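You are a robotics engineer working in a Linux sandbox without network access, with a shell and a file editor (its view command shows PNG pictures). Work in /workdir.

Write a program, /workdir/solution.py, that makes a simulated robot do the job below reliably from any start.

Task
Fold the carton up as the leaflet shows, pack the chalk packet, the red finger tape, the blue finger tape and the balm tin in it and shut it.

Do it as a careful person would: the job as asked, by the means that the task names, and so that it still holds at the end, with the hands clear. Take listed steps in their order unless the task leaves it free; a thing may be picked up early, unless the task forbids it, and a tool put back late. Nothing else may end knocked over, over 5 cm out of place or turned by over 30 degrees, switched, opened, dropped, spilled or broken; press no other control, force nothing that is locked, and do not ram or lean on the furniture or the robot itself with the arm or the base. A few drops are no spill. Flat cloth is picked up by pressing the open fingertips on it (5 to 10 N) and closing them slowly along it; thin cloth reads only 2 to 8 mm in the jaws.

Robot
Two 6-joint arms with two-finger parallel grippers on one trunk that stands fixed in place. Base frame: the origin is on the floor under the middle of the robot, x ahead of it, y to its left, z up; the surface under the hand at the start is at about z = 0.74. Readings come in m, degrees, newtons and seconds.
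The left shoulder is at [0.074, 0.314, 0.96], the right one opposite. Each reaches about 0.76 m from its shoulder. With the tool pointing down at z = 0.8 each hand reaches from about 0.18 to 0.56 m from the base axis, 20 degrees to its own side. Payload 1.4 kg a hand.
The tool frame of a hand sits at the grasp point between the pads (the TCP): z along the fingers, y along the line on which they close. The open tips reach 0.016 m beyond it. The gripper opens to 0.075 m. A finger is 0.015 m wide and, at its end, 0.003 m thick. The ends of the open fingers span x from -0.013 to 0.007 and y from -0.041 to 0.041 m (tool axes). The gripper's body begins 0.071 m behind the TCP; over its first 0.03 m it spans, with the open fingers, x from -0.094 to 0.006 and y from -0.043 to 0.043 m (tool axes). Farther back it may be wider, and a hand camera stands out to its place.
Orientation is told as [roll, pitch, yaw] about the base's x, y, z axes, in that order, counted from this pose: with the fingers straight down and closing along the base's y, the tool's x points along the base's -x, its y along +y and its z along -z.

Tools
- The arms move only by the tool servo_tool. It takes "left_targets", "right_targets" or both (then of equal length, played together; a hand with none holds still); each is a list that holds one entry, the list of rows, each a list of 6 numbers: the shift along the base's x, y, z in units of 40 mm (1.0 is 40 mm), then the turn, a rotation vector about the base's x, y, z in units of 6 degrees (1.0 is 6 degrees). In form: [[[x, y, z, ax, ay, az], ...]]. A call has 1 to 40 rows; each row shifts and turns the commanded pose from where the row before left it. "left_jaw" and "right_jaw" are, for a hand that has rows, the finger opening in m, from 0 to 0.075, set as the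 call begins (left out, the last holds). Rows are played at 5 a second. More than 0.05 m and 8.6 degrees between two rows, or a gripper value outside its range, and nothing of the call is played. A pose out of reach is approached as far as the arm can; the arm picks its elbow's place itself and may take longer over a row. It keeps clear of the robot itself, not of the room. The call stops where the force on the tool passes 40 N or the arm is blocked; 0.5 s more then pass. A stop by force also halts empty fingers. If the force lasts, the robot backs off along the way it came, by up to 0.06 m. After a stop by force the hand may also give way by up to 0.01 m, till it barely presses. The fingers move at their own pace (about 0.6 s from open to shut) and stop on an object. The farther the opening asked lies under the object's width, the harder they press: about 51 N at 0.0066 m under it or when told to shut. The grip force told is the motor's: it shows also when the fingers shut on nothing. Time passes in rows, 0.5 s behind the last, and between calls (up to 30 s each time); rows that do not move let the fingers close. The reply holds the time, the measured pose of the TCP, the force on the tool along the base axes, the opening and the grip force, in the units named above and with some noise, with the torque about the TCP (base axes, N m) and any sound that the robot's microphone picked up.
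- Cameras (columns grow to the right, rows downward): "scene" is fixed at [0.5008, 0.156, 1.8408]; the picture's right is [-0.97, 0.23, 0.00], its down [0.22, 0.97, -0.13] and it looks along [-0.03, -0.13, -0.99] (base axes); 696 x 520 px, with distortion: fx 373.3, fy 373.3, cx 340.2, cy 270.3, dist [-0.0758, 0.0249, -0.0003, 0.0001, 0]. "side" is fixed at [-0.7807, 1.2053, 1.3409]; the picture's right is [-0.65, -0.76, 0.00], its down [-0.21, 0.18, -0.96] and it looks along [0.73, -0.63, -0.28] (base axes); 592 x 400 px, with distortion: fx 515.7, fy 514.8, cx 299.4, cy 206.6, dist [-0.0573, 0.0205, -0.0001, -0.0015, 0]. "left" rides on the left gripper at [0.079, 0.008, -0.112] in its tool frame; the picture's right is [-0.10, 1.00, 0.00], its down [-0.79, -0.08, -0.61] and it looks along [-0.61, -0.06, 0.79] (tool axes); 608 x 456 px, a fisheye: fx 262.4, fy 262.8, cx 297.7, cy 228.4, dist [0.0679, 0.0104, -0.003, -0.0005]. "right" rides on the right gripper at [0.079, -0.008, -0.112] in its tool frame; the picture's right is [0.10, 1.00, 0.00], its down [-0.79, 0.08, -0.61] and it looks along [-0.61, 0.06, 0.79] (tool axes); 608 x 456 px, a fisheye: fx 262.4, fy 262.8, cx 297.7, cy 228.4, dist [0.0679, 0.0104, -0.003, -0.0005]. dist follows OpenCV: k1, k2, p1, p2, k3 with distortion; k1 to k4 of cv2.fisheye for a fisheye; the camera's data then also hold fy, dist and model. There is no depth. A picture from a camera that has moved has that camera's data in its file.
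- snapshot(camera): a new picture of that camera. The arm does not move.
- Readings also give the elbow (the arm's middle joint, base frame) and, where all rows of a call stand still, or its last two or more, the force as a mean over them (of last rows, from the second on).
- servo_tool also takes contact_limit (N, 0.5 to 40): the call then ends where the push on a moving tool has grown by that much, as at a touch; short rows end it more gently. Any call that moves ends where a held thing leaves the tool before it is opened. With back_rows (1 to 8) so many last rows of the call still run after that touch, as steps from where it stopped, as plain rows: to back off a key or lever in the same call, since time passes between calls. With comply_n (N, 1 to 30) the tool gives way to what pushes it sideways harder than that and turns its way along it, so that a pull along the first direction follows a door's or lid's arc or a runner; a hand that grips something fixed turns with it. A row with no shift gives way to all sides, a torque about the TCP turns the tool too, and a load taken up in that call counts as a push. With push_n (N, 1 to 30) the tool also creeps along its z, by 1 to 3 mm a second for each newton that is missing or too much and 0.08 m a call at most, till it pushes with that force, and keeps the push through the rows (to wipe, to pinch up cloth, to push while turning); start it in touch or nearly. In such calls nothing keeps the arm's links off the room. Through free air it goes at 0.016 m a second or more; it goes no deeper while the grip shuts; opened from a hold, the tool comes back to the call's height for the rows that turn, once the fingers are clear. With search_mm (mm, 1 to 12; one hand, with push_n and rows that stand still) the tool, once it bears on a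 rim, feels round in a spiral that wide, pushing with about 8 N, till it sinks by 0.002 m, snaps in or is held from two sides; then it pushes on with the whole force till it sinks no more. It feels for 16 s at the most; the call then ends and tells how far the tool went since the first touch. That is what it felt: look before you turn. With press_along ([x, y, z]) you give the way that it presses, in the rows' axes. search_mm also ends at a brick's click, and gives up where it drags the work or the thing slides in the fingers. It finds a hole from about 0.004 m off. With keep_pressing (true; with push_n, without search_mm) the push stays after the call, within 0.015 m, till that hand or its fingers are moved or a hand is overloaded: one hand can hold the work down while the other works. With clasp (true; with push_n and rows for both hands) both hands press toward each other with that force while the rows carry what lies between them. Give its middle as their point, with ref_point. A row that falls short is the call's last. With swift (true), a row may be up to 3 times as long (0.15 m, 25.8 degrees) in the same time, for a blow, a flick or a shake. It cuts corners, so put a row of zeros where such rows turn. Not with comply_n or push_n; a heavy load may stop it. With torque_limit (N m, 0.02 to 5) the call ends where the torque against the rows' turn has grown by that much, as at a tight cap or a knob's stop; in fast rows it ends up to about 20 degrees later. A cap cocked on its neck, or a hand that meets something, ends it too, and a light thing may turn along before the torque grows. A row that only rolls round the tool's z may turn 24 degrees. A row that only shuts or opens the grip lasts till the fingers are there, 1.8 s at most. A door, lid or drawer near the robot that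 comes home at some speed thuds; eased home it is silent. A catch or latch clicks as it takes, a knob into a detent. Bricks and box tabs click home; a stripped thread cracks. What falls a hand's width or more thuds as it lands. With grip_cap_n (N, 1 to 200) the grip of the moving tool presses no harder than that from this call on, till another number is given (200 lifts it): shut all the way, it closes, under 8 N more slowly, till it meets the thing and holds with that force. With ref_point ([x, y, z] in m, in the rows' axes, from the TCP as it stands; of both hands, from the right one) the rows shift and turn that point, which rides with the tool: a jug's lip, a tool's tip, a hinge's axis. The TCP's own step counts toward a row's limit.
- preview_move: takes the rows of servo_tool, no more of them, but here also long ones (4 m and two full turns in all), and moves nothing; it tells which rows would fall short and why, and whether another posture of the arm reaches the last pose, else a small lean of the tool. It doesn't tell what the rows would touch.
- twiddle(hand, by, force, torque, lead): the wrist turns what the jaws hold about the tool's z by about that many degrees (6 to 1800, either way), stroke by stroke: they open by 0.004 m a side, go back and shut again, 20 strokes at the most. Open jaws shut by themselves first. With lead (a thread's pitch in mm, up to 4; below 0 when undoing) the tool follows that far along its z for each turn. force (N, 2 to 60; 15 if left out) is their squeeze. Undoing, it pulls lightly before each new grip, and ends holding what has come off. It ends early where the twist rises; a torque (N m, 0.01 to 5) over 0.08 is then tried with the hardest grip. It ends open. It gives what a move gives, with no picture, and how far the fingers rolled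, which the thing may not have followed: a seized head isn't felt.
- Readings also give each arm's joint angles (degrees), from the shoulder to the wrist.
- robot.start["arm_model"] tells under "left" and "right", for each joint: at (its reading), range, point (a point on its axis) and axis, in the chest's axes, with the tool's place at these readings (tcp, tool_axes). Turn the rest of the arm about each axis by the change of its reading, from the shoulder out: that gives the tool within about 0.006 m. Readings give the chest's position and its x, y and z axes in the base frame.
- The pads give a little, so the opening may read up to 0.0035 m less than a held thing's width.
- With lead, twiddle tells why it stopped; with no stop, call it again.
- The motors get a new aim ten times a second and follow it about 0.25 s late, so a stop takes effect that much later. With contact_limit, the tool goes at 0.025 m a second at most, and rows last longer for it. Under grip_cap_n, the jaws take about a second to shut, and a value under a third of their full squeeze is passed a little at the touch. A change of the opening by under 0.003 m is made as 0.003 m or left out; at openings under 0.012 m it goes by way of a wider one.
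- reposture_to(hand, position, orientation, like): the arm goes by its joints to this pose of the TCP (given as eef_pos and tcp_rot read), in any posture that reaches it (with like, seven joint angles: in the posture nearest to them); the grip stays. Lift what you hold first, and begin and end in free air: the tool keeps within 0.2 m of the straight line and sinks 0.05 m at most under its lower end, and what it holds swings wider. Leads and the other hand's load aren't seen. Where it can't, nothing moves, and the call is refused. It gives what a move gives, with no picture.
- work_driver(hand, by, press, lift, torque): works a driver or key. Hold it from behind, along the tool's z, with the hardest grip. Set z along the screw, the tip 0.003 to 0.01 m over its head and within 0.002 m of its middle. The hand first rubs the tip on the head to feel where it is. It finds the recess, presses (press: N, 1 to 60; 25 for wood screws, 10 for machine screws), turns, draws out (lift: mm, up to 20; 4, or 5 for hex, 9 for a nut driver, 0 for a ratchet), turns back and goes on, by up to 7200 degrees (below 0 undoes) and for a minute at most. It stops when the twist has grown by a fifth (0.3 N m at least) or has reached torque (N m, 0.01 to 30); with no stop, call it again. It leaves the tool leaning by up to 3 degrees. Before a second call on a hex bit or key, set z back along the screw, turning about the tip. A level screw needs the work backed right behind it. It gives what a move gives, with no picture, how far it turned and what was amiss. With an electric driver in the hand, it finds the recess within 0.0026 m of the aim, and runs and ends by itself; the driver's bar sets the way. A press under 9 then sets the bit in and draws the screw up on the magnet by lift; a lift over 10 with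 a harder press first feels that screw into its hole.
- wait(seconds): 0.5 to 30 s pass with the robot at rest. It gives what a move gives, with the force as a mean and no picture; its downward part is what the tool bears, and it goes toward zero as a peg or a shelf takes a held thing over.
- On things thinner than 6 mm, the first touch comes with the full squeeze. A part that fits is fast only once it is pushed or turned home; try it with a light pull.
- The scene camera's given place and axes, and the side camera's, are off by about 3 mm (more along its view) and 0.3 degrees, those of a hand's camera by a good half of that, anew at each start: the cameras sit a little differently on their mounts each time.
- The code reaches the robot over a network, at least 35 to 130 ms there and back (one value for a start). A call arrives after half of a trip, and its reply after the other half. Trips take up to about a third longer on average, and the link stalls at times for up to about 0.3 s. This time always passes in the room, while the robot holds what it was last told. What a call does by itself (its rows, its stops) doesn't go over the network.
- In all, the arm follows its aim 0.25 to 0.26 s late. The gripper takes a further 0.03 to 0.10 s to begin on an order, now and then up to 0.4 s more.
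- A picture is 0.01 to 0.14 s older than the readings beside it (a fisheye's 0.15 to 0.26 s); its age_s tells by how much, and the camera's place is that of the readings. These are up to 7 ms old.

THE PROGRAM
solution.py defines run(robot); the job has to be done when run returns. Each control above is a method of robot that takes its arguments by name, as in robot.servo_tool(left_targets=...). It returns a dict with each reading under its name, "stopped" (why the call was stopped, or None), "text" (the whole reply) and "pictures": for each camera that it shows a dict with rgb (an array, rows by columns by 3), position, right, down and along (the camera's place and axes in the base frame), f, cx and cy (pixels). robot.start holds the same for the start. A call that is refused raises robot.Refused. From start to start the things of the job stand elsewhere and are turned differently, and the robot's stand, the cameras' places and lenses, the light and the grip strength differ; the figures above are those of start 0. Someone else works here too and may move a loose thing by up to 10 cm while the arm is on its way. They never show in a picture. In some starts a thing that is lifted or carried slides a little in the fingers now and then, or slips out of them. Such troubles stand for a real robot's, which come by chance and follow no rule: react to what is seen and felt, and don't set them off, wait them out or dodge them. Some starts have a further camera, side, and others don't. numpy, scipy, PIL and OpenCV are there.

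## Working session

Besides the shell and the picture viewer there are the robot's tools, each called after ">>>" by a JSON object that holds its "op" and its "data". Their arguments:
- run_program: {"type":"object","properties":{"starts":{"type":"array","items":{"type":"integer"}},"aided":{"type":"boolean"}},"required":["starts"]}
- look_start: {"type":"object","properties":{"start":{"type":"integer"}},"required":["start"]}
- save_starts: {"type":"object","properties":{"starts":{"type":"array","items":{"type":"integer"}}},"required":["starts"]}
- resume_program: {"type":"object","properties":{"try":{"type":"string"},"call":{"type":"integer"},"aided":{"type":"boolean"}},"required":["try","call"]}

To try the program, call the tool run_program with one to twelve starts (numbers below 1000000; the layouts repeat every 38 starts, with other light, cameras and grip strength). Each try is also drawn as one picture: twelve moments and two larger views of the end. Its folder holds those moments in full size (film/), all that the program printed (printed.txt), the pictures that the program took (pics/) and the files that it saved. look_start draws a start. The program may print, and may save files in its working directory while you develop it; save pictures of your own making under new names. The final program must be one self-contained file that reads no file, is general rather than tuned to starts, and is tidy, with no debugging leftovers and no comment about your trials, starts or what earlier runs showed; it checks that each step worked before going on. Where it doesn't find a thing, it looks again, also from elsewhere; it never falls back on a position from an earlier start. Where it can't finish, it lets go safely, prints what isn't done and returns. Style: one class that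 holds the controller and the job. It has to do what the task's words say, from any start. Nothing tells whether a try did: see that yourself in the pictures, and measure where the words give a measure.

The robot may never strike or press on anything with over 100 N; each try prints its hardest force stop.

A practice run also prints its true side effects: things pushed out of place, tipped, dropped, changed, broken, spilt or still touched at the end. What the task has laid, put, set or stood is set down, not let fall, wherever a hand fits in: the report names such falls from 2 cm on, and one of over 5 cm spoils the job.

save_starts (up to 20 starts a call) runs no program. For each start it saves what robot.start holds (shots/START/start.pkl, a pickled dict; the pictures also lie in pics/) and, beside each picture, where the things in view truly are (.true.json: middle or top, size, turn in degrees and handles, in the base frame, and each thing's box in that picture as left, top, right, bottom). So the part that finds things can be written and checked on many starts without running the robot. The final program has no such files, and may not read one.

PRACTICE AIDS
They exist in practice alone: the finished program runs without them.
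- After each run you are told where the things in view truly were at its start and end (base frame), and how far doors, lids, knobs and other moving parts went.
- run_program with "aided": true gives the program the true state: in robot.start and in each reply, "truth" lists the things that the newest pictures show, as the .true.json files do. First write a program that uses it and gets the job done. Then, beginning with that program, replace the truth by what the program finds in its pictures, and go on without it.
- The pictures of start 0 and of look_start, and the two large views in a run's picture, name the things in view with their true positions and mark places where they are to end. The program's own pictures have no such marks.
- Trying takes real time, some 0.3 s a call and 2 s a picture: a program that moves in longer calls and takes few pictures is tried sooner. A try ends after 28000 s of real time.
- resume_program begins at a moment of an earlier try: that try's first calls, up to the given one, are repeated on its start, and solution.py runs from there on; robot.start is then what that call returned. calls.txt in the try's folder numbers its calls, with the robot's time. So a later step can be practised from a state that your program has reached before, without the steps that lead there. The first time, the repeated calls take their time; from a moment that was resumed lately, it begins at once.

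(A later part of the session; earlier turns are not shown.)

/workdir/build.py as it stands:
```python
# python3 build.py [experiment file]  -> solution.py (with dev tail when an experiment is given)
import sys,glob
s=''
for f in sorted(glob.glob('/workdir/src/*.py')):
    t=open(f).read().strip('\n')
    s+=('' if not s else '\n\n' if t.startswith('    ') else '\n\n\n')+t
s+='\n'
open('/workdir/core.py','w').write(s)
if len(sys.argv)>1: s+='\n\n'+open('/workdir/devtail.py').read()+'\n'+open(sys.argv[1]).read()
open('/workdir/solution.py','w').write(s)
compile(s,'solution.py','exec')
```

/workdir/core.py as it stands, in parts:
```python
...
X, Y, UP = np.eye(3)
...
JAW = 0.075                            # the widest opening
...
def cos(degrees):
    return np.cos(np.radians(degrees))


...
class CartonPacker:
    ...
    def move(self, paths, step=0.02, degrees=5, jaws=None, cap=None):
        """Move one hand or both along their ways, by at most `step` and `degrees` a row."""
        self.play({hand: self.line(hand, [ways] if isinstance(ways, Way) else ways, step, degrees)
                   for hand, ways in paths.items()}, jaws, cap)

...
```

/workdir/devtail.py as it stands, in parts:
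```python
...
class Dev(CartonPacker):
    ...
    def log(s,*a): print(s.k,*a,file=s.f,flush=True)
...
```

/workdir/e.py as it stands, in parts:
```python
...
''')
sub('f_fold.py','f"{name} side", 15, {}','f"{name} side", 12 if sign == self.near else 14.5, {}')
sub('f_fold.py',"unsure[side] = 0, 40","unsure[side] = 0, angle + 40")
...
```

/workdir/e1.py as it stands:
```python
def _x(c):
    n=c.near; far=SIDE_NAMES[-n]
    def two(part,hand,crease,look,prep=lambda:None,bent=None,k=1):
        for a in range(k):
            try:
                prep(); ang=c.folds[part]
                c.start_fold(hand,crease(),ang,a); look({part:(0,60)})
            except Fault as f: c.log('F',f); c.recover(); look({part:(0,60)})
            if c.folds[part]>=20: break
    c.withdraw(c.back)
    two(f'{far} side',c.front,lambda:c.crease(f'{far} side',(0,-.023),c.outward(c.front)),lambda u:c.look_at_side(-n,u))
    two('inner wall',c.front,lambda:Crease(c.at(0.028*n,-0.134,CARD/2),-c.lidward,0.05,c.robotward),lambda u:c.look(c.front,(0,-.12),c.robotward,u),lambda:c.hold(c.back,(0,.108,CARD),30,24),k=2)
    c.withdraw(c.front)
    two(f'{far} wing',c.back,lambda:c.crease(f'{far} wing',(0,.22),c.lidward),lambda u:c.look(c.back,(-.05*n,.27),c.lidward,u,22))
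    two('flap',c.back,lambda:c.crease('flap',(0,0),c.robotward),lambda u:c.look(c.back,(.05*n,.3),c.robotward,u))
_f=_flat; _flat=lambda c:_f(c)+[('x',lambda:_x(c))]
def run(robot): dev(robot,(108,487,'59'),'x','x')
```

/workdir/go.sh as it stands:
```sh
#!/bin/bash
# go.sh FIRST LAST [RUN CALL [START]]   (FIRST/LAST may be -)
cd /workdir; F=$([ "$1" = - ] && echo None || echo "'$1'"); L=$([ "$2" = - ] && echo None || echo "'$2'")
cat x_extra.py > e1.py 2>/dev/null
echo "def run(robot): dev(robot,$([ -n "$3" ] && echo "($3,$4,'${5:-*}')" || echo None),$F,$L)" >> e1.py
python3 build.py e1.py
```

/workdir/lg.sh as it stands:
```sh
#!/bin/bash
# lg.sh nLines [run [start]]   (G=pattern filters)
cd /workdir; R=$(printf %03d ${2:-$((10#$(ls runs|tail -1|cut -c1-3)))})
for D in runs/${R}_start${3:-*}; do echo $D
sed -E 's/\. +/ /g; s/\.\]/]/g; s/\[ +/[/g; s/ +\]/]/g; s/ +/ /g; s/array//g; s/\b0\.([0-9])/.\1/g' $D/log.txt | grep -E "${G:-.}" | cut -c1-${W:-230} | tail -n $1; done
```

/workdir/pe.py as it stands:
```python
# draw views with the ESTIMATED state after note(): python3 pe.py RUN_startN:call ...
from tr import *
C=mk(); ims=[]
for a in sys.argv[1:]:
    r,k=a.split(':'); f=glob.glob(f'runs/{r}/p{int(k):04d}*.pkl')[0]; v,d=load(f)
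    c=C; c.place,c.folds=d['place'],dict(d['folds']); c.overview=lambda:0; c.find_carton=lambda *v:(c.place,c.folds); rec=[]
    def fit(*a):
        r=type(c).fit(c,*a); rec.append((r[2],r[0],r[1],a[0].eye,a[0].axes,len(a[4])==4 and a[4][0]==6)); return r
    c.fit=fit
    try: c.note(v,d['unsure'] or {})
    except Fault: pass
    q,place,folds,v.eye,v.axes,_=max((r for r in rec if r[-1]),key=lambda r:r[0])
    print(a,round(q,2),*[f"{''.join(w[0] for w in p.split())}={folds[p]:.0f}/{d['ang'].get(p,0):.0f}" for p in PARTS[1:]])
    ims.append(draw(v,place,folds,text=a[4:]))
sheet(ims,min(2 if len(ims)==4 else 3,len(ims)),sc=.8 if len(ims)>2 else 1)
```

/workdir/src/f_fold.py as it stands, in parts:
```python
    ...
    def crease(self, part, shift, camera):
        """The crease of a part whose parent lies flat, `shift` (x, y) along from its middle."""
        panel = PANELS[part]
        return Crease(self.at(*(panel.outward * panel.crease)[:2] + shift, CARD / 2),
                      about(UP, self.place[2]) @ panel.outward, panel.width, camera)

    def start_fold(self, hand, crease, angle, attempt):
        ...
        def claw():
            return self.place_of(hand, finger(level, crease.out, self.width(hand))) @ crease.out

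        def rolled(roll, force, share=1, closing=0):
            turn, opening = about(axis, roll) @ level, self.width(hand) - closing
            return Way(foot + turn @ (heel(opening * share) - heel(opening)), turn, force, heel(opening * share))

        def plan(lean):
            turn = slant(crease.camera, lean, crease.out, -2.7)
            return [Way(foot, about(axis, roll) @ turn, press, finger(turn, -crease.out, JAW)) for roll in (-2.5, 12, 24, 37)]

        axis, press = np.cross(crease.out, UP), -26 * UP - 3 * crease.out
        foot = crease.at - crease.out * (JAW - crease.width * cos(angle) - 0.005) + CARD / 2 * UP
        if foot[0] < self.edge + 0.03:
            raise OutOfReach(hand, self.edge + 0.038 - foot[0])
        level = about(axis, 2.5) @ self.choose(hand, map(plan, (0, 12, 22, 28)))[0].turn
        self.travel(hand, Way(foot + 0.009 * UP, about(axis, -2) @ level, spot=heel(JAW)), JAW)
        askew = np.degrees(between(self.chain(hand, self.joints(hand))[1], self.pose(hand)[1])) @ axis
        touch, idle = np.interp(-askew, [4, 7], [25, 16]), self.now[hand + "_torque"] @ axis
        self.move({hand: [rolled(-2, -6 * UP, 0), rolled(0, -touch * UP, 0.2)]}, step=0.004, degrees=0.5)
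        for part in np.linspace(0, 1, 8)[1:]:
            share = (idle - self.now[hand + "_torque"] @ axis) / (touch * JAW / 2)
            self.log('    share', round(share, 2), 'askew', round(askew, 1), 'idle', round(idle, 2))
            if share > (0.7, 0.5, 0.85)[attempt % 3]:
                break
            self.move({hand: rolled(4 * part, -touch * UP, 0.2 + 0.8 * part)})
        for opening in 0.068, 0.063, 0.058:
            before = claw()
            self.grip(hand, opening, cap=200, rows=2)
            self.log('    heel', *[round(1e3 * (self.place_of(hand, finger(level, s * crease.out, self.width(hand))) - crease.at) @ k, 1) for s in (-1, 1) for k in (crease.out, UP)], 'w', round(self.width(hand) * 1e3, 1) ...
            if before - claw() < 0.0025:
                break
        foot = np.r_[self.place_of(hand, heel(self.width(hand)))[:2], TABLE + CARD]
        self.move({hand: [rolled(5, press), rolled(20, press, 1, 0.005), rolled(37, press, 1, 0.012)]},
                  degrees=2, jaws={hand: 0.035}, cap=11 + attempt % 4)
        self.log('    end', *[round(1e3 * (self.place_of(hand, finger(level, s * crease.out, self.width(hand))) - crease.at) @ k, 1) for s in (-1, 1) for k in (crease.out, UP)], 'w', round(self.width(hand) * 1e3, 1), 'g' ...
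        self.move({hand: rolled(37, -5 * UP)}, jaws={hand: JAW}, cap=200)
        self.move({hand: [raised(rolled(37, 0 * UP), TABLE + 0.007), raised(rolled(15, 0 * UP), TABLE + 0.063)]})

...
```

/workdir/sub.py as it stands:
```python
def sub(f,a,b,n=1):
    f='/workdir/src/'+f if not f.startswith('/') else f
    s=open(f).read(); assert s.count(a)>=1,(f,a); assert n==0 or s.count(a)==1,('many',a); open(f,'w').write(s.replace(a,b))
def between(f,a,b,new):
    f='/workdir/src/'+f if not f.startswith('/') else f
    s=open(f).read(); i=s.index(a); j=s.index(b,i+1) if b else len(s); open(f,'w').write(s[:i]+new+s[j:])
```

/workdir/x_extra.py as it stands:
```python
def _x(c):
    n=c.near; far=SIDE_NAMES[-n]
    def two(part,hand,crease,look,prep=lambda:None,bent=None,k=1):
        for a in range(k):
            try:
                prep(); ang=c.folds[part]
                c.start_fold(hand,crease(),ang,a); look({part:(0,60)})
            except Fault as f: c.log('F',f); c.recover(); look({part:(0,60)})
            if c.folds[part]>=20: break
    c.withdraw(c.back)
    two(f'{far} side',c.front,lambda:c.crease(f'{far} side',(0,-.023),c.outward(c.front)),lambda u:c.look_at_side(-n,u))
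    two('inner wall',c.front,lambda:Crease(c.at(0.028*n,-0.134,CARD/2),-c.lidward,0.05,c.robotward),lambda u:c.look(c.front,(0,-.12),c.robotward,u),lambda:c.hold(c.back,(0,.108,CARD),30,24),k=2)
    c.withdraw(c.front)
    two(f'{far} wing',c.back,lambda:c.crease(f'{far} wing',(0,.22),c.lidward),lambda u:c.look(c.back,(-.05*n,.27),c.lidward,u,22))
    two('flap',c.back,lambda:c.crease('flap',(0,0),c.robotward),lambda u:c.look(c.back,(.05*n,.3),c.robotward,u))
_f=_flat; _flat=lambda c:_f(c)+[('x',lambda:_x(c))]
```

```bash
cd /workdir && W=110 ./lg.sh 60 111
```

```text
runs/111_start59
489 > start_fold left .0 .0
496 share -.27 askew .8 idle -.03
498 share 1.0 askew .8 idle -.03
499 heel -18.2 8.0 51.2 6.7 w 69.4 g 4.1 F [1 0 -27] T -.45
500 heel -15.1 8.2 50.2 7.1 w 65.3 g 10.4 F [1 0 -27] T -.87
502 end -5.3 10.5 37.7 42.2 w 53.4 g 7.2 F [-5 1 -21] T -.15
511 le [.383 .056] 177.8 q=.75 e=[.9 1.7 -.2] ls=25/18
518 > start_fold left .0 .0
525 share -.06 askew -.7 idle -.02
527 share .21 askew -.7 idle -.02
529 share .6 askew -.7 idle -.02
531 share .8 askew -.7 idle -.02
532 heel -20.2 4.1 49.1 1.5 w 69.4 g 10.4 F [-0 3 -28] T -1.0
533 heel -16.5 4.1 49.1 2.3 w 65.6 g 15.4 F [-0 2 -29] T -1.07
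535 end -15.3 5.8 12.2 23.3 w 32.6 g .0 F [1 -1 -24] T -.25
544 le [.382 .052] 178.0 q=.69 e=[-.7 -1.9 0] iw=14/0
544 > start_fold left 13.628 1.0
551 share -.83 askew -.7 idle .04
553 share -.53 askew -.7 idle .04
555 share -.27 askew -.7 idle .04
557 share .2 askew -.7 idle .04
559 share .51 askew -.7 idle .04
560 heel -19.8 4.4 49.0 4.5 w 68.8 g 3.7 F [-0 3 -28] T -.76
561 heel -17.2 4.2 46.5 4.3 w 63.7 g 5.3 F [-0 3 -28] T -.62
563 end -16.2 5.7 11.5 23.6 w 33.0 g .0 F [1 -1 -25] T -.31
572 le [.382 .053] 177.8 q=.71 e=[-.5 -1.4 -.2] iw=2/-0
574 > start_fold right .0 .0
583 share .65 askew -.4 idle -.03
585 share 1.02 askew -.4 idle -.03
586 heel -24.8 4.2 44.0 2.5 w 68.8 g 5.9 F [1 -0 -25] T -.94
587 heel -20.0 5.2 45.3 4.3 w 65.3 g 12.3 F [1 -0 -26] T -.85
589 end -9.4 9.4 32.8 40.2 w 52.2 g 7.1 F [-7 1 -19] T -.1
598 ri [.382 .055] 177.1 q=.74 e=[1.8 -.2 .1] lw=21/24
598 > start_fold right .0 .0
605 share -.02 askew 1.6 idle -.02
607 share .49 askew 1.6 idle -.02
609 share .63 askew 1.6 idle -.02
611 share .92 askew 1.6 idle -.02
612 heel -28.3 3.6 39.1 .7 w 67.5 g .1 F [-1 -3 -28] T -.92
613 heel -28.4 3.5 37.4 .6 w 65.9 g 15.8 F [-1 -3 -28] T -.91
615 end -25.7 6.0 19.8 38.1 w 55.7 g 6.5 F [1 2 -24] T -.2
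624 ri [.381 .055] 177.0 q=.81 e=[1.1 .6 0] f=28/27
624 #### end t=596 real=178
625 truth {'bw': 0, 'rfe': 0, 'l': 0, 'rs': 0, 'lbe': 0, 'lw': 24, 'fw': 0, 'rbe': 0, 'wt': 0, 'rw': 0, 'f': 2
```

```bash
cd /workdir && cat > ed.py <<'EOF'
from sub import *
f='f_fold.py'
sub(f,'crease.width * cos(angle) - 0.005)','crease.width * cos(angle) - 0.007)')
sub(f,'-26 * UP - 3 * crease.out','-26 * UP - 4 * crease.out')
between(f,'        for part in np.linspace(0, 1, 8)[1:]:','        for opening in 0.068','''        for part in np.linspace(0, 1, 10)[:-1]:
            share = (idle - self.now[hand + "_torque"] @ axis) / (touch * JAW / 2)
            self.log('    share', round(share, 2), 'askew', round(askew, 1), 'idle', round(idle, 2))
            if share > (0.3, 0.55, 0.1)[attempt % 3]:
                break
            self.move({hand: rolled(4 * (part + 1 / 9), -touch * UP, 0.2 + 0.8 * (part + 1 / 9))})
''')
sub(f,'''        self.move({hand: [rolled(5, press), rolled(20, press, 1, 0.005), rolled(37, press, 1, 0.012)]},
''','''        ways = [rolled(4 * share, press, 0.2 + 0.8 * share) for share in np.linspace(part, 1, 7)[1:]]
        self.move({hand: ways + [rolled(20, press, 1, 0.005), rolled(37, press, 1, 0.012)]},
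''')
sub(f,'cap=11 + attempt % 4','cap=12 + attempt % 4')
EOF
python3 ed.py; ./go.sh x x 108 487 59
```

```text
(no output)
```

>>> {"op": "resume_program", "data": {"try": "runs/108_start59", "call": 487, "aided": true}}

```text
start 59: the program ran to its end; ended at 604 s after 132 calls; force stops 0; side effects: none; picture: runs/112_start59/film.png
truly, at the start (base frame, m): carton middle [0.351, -0.013, 0.741], turned 150.0 degrees; chalk packet middle [0.57, 0.334, 0.752], turned -167.0 degrees; carton inside top [0.35, -0.014, 0.743], turned 150.0 degrees; finger tape middle [0.414, 0.241, 0.75], turned 179.0 degrees; finger tape middle [0.435, -0.447, 0.75], turned 76.0 degrees; balm tin middle [0.489, -0.331, 0.75], turned -42.0 degrees; carton left lid wing middle [0.342, -0.251, 0.741], turned to 0.0 degrees (shut 90.0, open 0.0); carton lid middle [0.248, -0.193, 0.741], turned to -0.0 degrees (shut 90.0, open 0.0); carton left back ear middle [0.403, -0.165, 0.741], turned to 0.0 degrees (shut 90.0, open 0.0); carton back wall middle [0.298, -0.105, 0.741], turned to -0.0 degrees (shut 90.0, open 0.0); carton right side middle [0.246, 0.047, 0.741], turned to 0.0 degrees (shut 90.0, open 0.0); carton lid flap middle [0.2, -0.276, 0.741], turned to 0.0 degrees (shut 90.0, open 0.0); carton right front ear middle [0.299, 0.14, 0.741], turned to -0.0 degrees (shut 90.0, open 0.0); carton left side middle [0.456, -0.073, 0.741], turned to 0.0 degrees (shut 90.0, open 0.0); carton right back ear middle [0.193, -0.044, 0.741], turned to 0.0 degrees (shut 90.0, open 0.0); carton right lid wing middle [0.15, -0.14, 0.741], turned to 0.0 degrees (shut 90.0, open 0.0)
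truly, at the end (base frame, m): carton middle [0.383, 0.054, 0.742], turned 178.0 degrees; chalk packet middle [0.57, 0.334, 0.752], turned -167.0 degrees; carton inside top [0.383, 0.053, 0.743], turned 178.0 degrees; finger tape middle [0.42, 0.314, 0.75], turned -167.0 degrees; finger tape middle [0.435, -0.447, 0.75], turned 76.0 degrees; balm tin middle [0.512, -0.358, 0.75], turned -45.0 degrees; carton lid flap middle [0.37, -0.247, 0.75], turned to 25.3 degrees (shut 90.0, open 0.0); carton lid middle [0.374, -0.153, 0.741], turned to 0.0 degrees (shut 90.0, open 0.0); carton right lid wing middle [0.263, -0.151, 0.742], turned to 0.1 degrees (shut 90.0, open 0.0); carton left lid wing middle [0.483, -0.16, 0.749], turned to 22.7 degrees (shut 90.0, open 0.0); carton inner wall middle [0.389, 0.213, 0.752], turned to 25.1 degrees (shut 90.0, open 0.0); carton back wall middle [0.378, -0.052, 0.742], turned to -0.0 degrees (shut 90.0, open 0.0); carton right back ear middle [0.257, -0.046, 0.742], turned to 0.0 degrees (shut 90.0, open 0.0); carton right front ear middle [0.266, 0.167, 0.742], turned to 0.0 degrees (shut 90.0, open 0.0); carton wall top middle [0.388, 0.189, 0.742], turned to 1.3 degrees (shut 90.0, open 0.0); carton front wall middle [0.387, 0.161, 0.742], turned to -0.0 degrees (shut 90.0, open 0.0)
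truly, parts that move: carton left lid wing turns from 90 (shut) to 0 (open) degrees: 0 at the start, 0 to 52.9 on the way, 22.7 at the end; carton lid turns from 90 (shut) to 0 (open) degrees: -0 at the start, -0 to 0.2 on the way, 0 at the end; carton left back ear turns from 90 (shut) to 0 (open) degrees: 0 at the start, 0 to 0 on the way, 0 at the end; carton back wall turns from 90 (shut) to 0 (open) degrees: -0 at the start, -0.1 to -0 on the way, -0 at the end; carton right side turns from 90 (shut) to 0 (open) degrees: 0 at the start, 0 to 0 on the way, 0 at the end; carton lid flap turns from 90 (shut) to 0 (open) degrees: 0 at the start, 0 to 56.9 on the way, 25.3 at the end; carton right front ear turns from 90 (shut) to 0 (open) degrees: -0 at the start, -0 to -0 on the way, 0 at the end; carton left side turns from 90 (shut) to 0 (open) degrees: 0 at the start, 0 to 17.4 on the way, 17.4 at the end
```

```bash
cd /workdir && W=110 ./lg.sh 60 112 | sed -E 's/ askew.*//' | tr '\n' '|' | sed -E 's/\|[0-9]+ share/,/g' | tr '|' '\n'
```

```text
runs/112_start59
489 > start_fold left .0 .0, -.65, .4
499 heel -14.6 9.2 54.5 8.1 w 69.1 g 4.6 F [1 0 -26] T -.45
500 heel -13.0 9.2 51.9 8.0 w 65.0 g 10.7 F [1 0 -27] T -.53
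501 heel -8.1 9.5 51.4 8.9 w 59.5 g 8.1 F [1 0 -26] T -.66
503 !! STOP stopped in row 27 (left hand): the arm was blocked (hand on something outside); the commanded pose
503 F stopped in row 27 (left hand): the arm was blocked (hand on something outside); the commanded pose is no
503 !! FAULT Stopped('stopped in row 27 (left hand): the arm was blocked (hand on something outside); the comm
516 le [.381 .054] 177.6 q=.68 e=[.3 -1.1 -.4] ls=23/17
523 > start_fold left .0 .0, -.05, .51
533 heel -15.6 4.2 53.2 1.7 w 68.8 g 6.5 F [-0 1 -28] T -.43
534 heel -14.6 4.4 49.3 1.8 w 64.0 g 6.7 F [-0 1 -28] T -.37
535 heel -12.0 4.3 48.7 2.0 w 60.8 g 15.6 F [-0 1 -28] T -.86
537 end -8.7 6.2 36.9 38.2 w 55.7 g 7.7 F [2 -5 -23] T -.45
546 le [.38 .053] 178.2 q=.74 e=[0 -2 .2] iw=15/10
546 > start_fold left 15.374 1.0, .24, .34, .51, .65
560 heel -18.2 4.0 51.9 1.7 w 70.1 g 14.1 F [-0 2 -29] T -.98
562 end -9.0 6.8 33.0 37.7 w 52.2 g 7.7 F [1 -4 -25] T -.27
571 le [.381 .054] 178.0 q=.77 e=[.4 -1.2 -0] iw=26/25
573 > start_fold right .0 .0, .64
583 heel -18.9 5.2 50.5 3.7 w 69.4 g 5.8 F [0 -0 -26] T -.34
585 end -4.9 9.3 36.8 39.5 w 51.5 g 6.8 F [-8 1 -18] T -.19
594 ri [.381 .056] 177.4 q=.74 e=[3.2 -.3 -.6] lw=21/23
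594 > start_fold right .0 .0, -.22, .14, .53
606 heel -26.3 3.6 42.2 .7 w 68.5 g 4.3 F [-0 -2 -28] T -.43
607 heel -25.0 3.5 39.9 .6 w 65.0 g 8.6 F [-0 -2 -28] T -.54
609 end -18.2 6.2 24.5 36.7 w 52.5 g 7.8 F [1 4 -24] T -.1
618 ri [.379 .054] 177.4 q=.81 e=[.8 .9 -.6] f=25/25
618 #### end t=604 real=184
619 truth {'bw': 0, 'rfe': 0, 'l': 0, 'rs': 0, 'lbe': 0, 'lw': 23, 'fw': 0, 'rbe': 0, 'wt': 1, 'rw': 0, 'f': 2
```

```bash
cd /workdir && cat > ed.py <<'EOF'
from sub import *
f='f_fold.py'
sub(f,'(0.3, 0.55, 0.1)[attempt % 3]','(0.5, 0.7, 0.25)[attempt % 3]')
sub(f,'if before - claw() < 0.0025:','if before - claw() < 0.0025 or self.now[hand + "_gripper_force"] > 10:')
EOF
python3 ed.py; ./go.sh x x 99 339 60; cat > l2.sh <<'EOF'
cd /workdir; W=${W:-110} ./lg.sh 80 $1 | tr '\n' '|' | sed -E 's/ askew [^|]*\|[0-9]+ share/,/g; s/\|[0-9]+ share/ s/g' | tr '|' '\n'
EOF
chmod +x l2.sh
```

```text
(no output)
```

>>> {"op": "resume_program", "data": {"try": "runs/099_start60", "call": 339, "aided": true}}

```text
start 60: the program ran to its end; ended at 530 s after 152 calls; force stops 0; side effects: none; picture: runs/113_start60/film.png
truly, at the start (base frame, m): carton middle [0.446, -0.018, 0.741], turned 168.0 degrees; chalk packet middle [0.374, 0.365, 0.752], turned 114.0 degrees; carton inside top [0.446, -0.02, 0.743], turned 168.0 degrees; finger tape middle [0.585, 0.295, 0.75], turned -139.0 degrees; finger tape middle [0.6, -0.279, 0.75], turned 64.0 degrees; balm tin middle [0.668, -0.381, 0.75], turned -23.0 degrees; carton right back ear middle [0.305, -0.095, 0.741], turned to 0.0 degrees (shut 90.0, open 0.0); carton right lid wing middle [0.293, -0.199, 0.741], turned to 0.0 degrees (shut 90.0, open 0.0); carton back wall middle [0.423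, -0.122, 0.741], turned to -0.0 degrees (shut 90.0, open 0.0); carton lid middle [0.401, -0.22, 0.741], turned to 0.0 degrees (shut 90.0, open 0.0); carton right side middle [0.328, 0.008, 0.741], turned to 0.0 degrees (shut 90.0, open 0.0); carton right front ear middle [0.351, 0.113, 0.741], turned to -0.0 degrees (shut 90.0, open 0.0); carton lid flap middle [0.381, -0.315, 0.741], turned to 0.0 degrees (shut 90.0, open 0.0); carton left back ear middle [0.541, -0.147, 0.741], turned to 0.0 degrees (shut 90.0, open 0.0); carton left lid wing middle [0.509, -0.247, 0.741], turned to 0.0 degrees (shut 90.0, open 0.0); carton front wall middle [0.469, 0.086, 0.741], turned to -0.0 degrees (shut 90.0, open 0.0)
truly, at the end (base frame, m): carton middle [0.377, 0.06, 0.742], turned 178.0 degrees; chalk packet middle [0.374, 0.365, 0.752], turned 114.0 degrees; carton inside top [0.377, 0.059, 0.743], turned 178.0 degrees; finger tape middle [0.585, 0.295, 0.75], turned -139.0 degrees; finger tape middle [0.56, -0.403, 0.75], turned 51.0 degrees; balm tin middle [0.668, -0.381, 0.75], turned -23.0 degrees; carton lid flap middle [0.366, -0.241, 0.75], turned to 24.6 degrees (shut 90.0, open 0.0); carton lid middle [0.369, -0.147, 0.741], turned to 0.0 degrees (shut 90.0, open 0.0); carton right lid wing middle [0.258, -0.146, 0.742], turned to 0.1 degrees (shut 90.0, open 0.0); carton left lid wing middle [0.479, -0.154, 0.749], turned to 22.9 degrees (shut 90.0, open 0.0); carton inner wall middle [0.382, 0.218, 0.754], turned to 30.6 degrees (shut 90.0, open 0.0); carton back wall middle [0.373, -0.046, 0.742], turned to -0.0 degrees (shut 90.0, open 0.0); carton right back ear middle [0.252, -0.041, 0.742], turned to 0.0 degrees (shut 90.0, open 0.0); carton right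 front ear middle [0.259, 0.172, 0.742], turned to 0.0 degrees (shut 90.0, open 0.0); carton wall top middle [0.381, 0.194, 0.742], turned to 1.3 degrees (shut 90.0, open 0.0); carton front wall middle [0.38, 0.167, 0.742], turned to -0.0 degrees (shut 90.0, open 0.0)
truly, parts that move: carton right back ear turns from 90 (shut) to 0 (open) degrees: 0 at the start, 0 to 0 on the way, 0 at the end; carton right lid wing turns from 90 (shut) to 0 (open) degrees: 0 at the start, 0 to 0.1 on the way, 0.1 at the end; carton back wall turns from 90 (shut) to 0 (open) degrees: -0 at the start, -0.1 to -0 on the way, -0 at the end; carton lid turns from 90 (shut) to 0 (open) degrees: 0 at the start, 0 to 0.1 on the way, 0 at the end; carton right side turns from 90 (shut) to 0 (open) degrees: 0 at the start, 0 to 0 on the way, 0 at the end; carton right front ear turns from 90 (shut) to 0 (open) degrees: -0 at the start, -0 to -0 on the way, 0 at the end; carton lid flap turns from 90 (shut) to 0 (open) degrees: 0 at the start, 0 to 54.5 on the way, 24.6 at the end; carton left back ear turns from 90 (shut) to 0 (open) degrees: 0 at the start, 0 to 0 on the way, 0 at the end
```

```bash
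cd /workdir && ./l2.sh 113; ./go.sh x x 99 339 50
```

```text
runs/113_start60
341 > start_fold left .0 .0 s .6 askew -.2 idle -.04
349 heel -11.9 6.3 56.9 5.0 w 68.8 g 6.1 F [0 0 -26] T -.41
350 heel -10.8 6.1 54.6 5.0 w 65.4 g 14.3 F [0 0 -26] T -.86
352 end -7.4 7.9 39.3 41.8 w 57.7 g 9.2 F [-4 1 -24] T -.21
361 le [.388 .055] 178.9 q=.69 e=[1.5 -.3 -.1] ls=26/21
368 > start_fold left .0 .0 s .15, .25, .47, .76 askew .8 idle -.02
382 heel -18.6 2.6 49.8 -.3 w 68.5 g .0 F [-0 2 -27] T -.89
383 heel -18.2 2.4 48.0 -.4 w 66.3 g 14.7 F [-0 3 -27] T -.79
385 end -16.2 4.9 32.1 39.7 w 59.5 g 7.0 F [1 -4 -25] T -.29
394 le [.386 .055] 178.9 q=.08 e=[-.2 -.8 -.1] iw=18/16
394 > start_fold left 17.62 1.0 s .47, .35, .76 askew .7 idle .06
406 heel -20.4 2.4 48.3 -.4 w 68.8 g 5.2 F [-0 2 -27] T -.5
407 heel -19.4 2.5 46.2 -.1 w 65.7 g 14.8 F [-0 2 -27] T -.8
409 end -15.2 4.8 27.9 35.7 w 53.0 g 8.2 F [1 -4 -25] T -.12
430 sc [.388 .056] 178.4 q=.61 e=[1 .3 -.6] iw=39/31
430 F the carton does not look as expected
430 !! FAULT Fault('the carton does not look as expected') [('<lambda>', 1963), ('look', 1070), ('peer', 1064)
435 le [.386 .055] 178.8 q=.51 e=[-.8 -.3 -.2] iw=34/31
437 > start_fold right .0 .0 s -.08, 1.33 askew -10.4 idle .02
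447 heel -24.0 -.8 44.7 -3.0 w 68.8 g 4.6 F [0 -0 -15] T -.75
448 heel -21.2 -.9 43.0 -2.7 w 64.2 g 8.1 F [0 -0 -15] T -.65
450 !! STOP stopped in row 30 (right hand): the arm was blocked (hand on something outside); the commanded pos
450 F stopped in row 30 (right hand): the arm was blocked (hand on something outside); the commanded pose is n
450 !! FAULT Stopped('stopped in row 30 (right hand): the arm was blocked (hand on something outside); the com
463 ri [.382 .061] 178.4 q=.62 e=[.4 1.4 .4] lw=18/23
463 > start_fold right .0 .0 s .01, .24, .49, .73 askew -.1 idle -.05
477 heel -26.2 -3.4 41.6 -6.4 w 67.9 g .1 F [-0 -3 -24] T -.74
478 heel -25.9 -3.2 38.8 -6.3 w 64.8 g 8.5 F [-0 -3 -23] T -.69
479 heel -22.1 -3.4 38.0 -5.7 w 60.1 g 11.7 F [-0 -3 -23] T -.7
481 end -14.4 1.4 27.1 31.3 w 51.2 g 9.6 F [1 6 -21] T -.03
490 ri [.381 .057] 178.0 q=.69 e=[-1.3 -1.2 0] f=29/25
490 #### end t=530 real=198
491 truth {'rw': 0, 'rbe': 0, 'rfe': 0, 'l': 0, 'rs': 0, 'bw': 0, 'fw': 0, 'wt': 1, 'f': 25, 'iw': 31, 'lw': 2
```

>>> {"op": "resume_program", "data": {"try": "runs/099_start50", "call": 339, "aided": true}}

```text
start 50: the program ran to its end; ended at 421 s after 81 calls; force stops 0; side effects: none; picture: runs/114_start50/film.png
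truly, at the start (base frame, m): carton middle [0.467, -0.074, 0.741], turned -180.0 degrees; chalk packet middle [0.639, 0.327, 0.752], turned 112.0 degrees; carton inside top [0.467, -0.076, 0.743], turned -180.0 degrees; finger tape middle [0.451, 0.277, 0.75], turned -55.0 degrees; finger tape middle [0.547, -0.457, 0.75], turned -54.0 degrees; balm tin middle [0.687, -0.338, 0.75], turned -24.0 degrees; carton right front ear middle [0.346, 0.033, 0.741], turned to -0.0 degrees (shut 90.0, open 0.0); carton inner wall middle [0.467, 0.087, 0.741], turned to -0.0 degrees (shut 90.0, open 0.0); carton wall top middle [0.467, 0.06, 0.741], turned to -0.0 degrees (shut 90.0, open 0.0); carton front wall middle [0.467, 0.032, 0.741], turned to -0.0 degrees (shut 90.0, open 0.0); carton right side middle [0.346, -0.074, 0.741], turned to 0.0 degrees (shut 90.0, open 0.0); carton right lid wing middle [0.356, -0.285, 0.741], turned to 0.0 degrees (shut 90.0, open 0.0); carton left front ear middle [0.588, 0.033, 0.741], turned to -0.0 degrees (shut 90.0, open 0.0); carton right back ear middle [0.346, -0.18, 0.741], turned to 0.0 degrees (shut 90.0, open 0.0); carton lid flap middle [0.467, -0.378, 0.741], turned to 0.0 degrees (shut 90.0, open 0.0); carton back wall middle [0.467, -0.18, 0.741], turned to -0.0 degrees (shut 90.0, open 0.0)
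truly, at the end (base frame, m): carton middle [0.385, 0.05, 0.742], turned 180.0 degrees; chalk packet middle [0.639, 0.327, 0.752], turned 112.0 degrees; carton inside top [0.385, 0.048, 0.743], turned 180.0 degrees; finger tape middle [0.444, 0.31, 0.75], turned -50.0 degrees; finger tape middle [0.547, -0.457, 0.75], turned -54.0 degrees; balm tin middle [0.687, -0.338, 0.75], turned -24.0 degrees; carton lid flap middle [0.385, -0.254, 0.742], turned to 0.1 degrees (shut 90.0, open 0.0); carton inner wall middle [0.385, 0.211, 0.748], turned to 14.6 degrees (shut 90.0, open 0.0); carton wall top middle [0.385, 0.184, 0.742], turned to 0.4 degrees (shut 90.0, open 0.0); carton right front ear middle [0.264, 0.158, 0.742], turned to 0.0 degrees (shut 90.0, open 0.0); carton right lid wing middle [0.274, -0.16, 0.742], turned to 0.1 degrees (shut 90.0, open 0.0); carton front wall middle [0.385, 0.156, 0.742], turned to -0.0 degrees (shut 90.0, open 0.0); carton lid middle [0.385, -0.157, 0.741], turned to 0.0 degrees (shut 90.0, open 0.0); carton left lid wing middle [0.496, -0.16, 0.742], turned to 0.1 degrees (shut 90.0, open 0.0); carton left front ear middle [0.506, 0.157, 0.742], turned to 0.0 degrees (shut 90.0, open 0.0); carton right side middle [0.264, 0.05, 0.742], turned to 0.0 degrees (shut 90.0, open 0.0)
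truly, parts that move: carton right front ear turns from 90 (shut) to 0 (open) degrees: -0 at the start, -0 to -0 on the way, 0 at the end; carton inner wall turns from 90 (shut) to 0 (open) degrees: -0 at the start, -0 to 39.9 on the way, 14.6 at the end; carton wall top turns from 90 (shut) to 0 (open) degrees: -0 at the start, -0 to 11.6 on the way, 0.4 at the end; carton front wall turns from 90 (shut) to 0 (open) degrees: -0 at the start, -0.1 to 0.1 on the way, -0 at the end; carton right side turns from 90 (shut) to 0 (open) degrees: 0 at the start, 0 to 0 on the way, 0 at the end; carton right lid wing turns from 90 (shut) to 0 (open) degrees: 0 at the start, 0 to 0.1 on the way, 0.1 at the end; carton left front ear turns from 90 (shut) to 0 (open) degrees: -0 at the start, -0 to -0 on the way, 0 at the end; carton right back ear turns from 90 (shut) to 0 (open) degrees: 0 at the start, 0 to 0 on the way, 0 at the end
```

```bash
cd /workdir && ./l2.sh 114
```

```text
runs/114_start50
341 > start_fold left .0 .0
348 !! STOP stopped in row 13 (left hand): the arm was blocked (hand on something outside); the commanded pose
348 F stopped in row 13 (left hand): the arm was blocked (hand on something outside); the commanded pose is no
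348 !! FAULT Stopped('stopped in row 13 (left hand): the arm was blocked (hand on something outside); the comm
359 le [.385 .052] 179.3 q=.62 e=[1.1 -.2 -.7] ls=0/0
366 > start_fold left .0 .0 s .02, .19, .42, .66 askew -.6 idle -.05
380 heel -17.0 5.7 52.1 3.3 w 69.1 g 5.0 F [-0 2 -29] T -.8
381 heel -16.7 6.1 49.2 3.6 w 66.0 g 14.3 F [-0 2 -29] T -.82
383 end -15.1 8.8 33.8 43.2 w 59.8 g 8.6 F [1 -4 -25] T -.55
404 sc [.381 .054] 179.6 q=.44 e=[-2.6 1.2 -.4] iw=27/15
404 F the carton does not look as expected
404 !! FAULT Fault('the carton does not look as expected') [('<lambda>', 1963), ('look', 1070), ('peer', 1064)
419 sc [.381 .054] 179.6 q=.44 e=[-2.7 1.2 -.4] iw=27/15
419 EXC [('dev', 1947), ('<lambda>', 1967), ('_x', 1963), ('two', 1959), ('<lambda>', 1963), ('look', 1070), (
420 truth {'rs': 0, 'rbe': 0, 'rfe': 0, 'rw': 0, 'iw': 15, 'bw': 0, 'wt': 0, 'fw': 0, 'l': 0, 'ls': 0, 'f': 0,
```

```bash
cd /workdir && ls runs/114_start50 | grep -E "^p.*uns"; ls runs/113_start60 | grep -E "^p.*uns"; python3 pe.py 114_start50:392 113_start60:418
```

```text
p0359le.uns
p0392le.uns
p0409le.uns
p0361le.uns
p0394le.uns
p0418le.uns
p0435le.uns
p0463ri.uns
p0490ri.uns
114_start50:392 0.38 fw=0/-0 wt=0/0 iw=14/15 bw=0/-0 l=0/0 f=0/0 rs=0/0 rfe=0/0 rbe=0/0 rw=0/0 ls=0/0 lfe=0/0 lbe=0/0 lw=0/0
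113_start60:418 0.45 fw=0/-0 wt=0/1 iw=35/31 bw=0/-0 l=0/0 f=0/0 rs=0/0 rfe=0/0 rbe=0/0 rw=0/0 ls=21/21 lfe=0/0 lbe=0/0 lw=0/0
```

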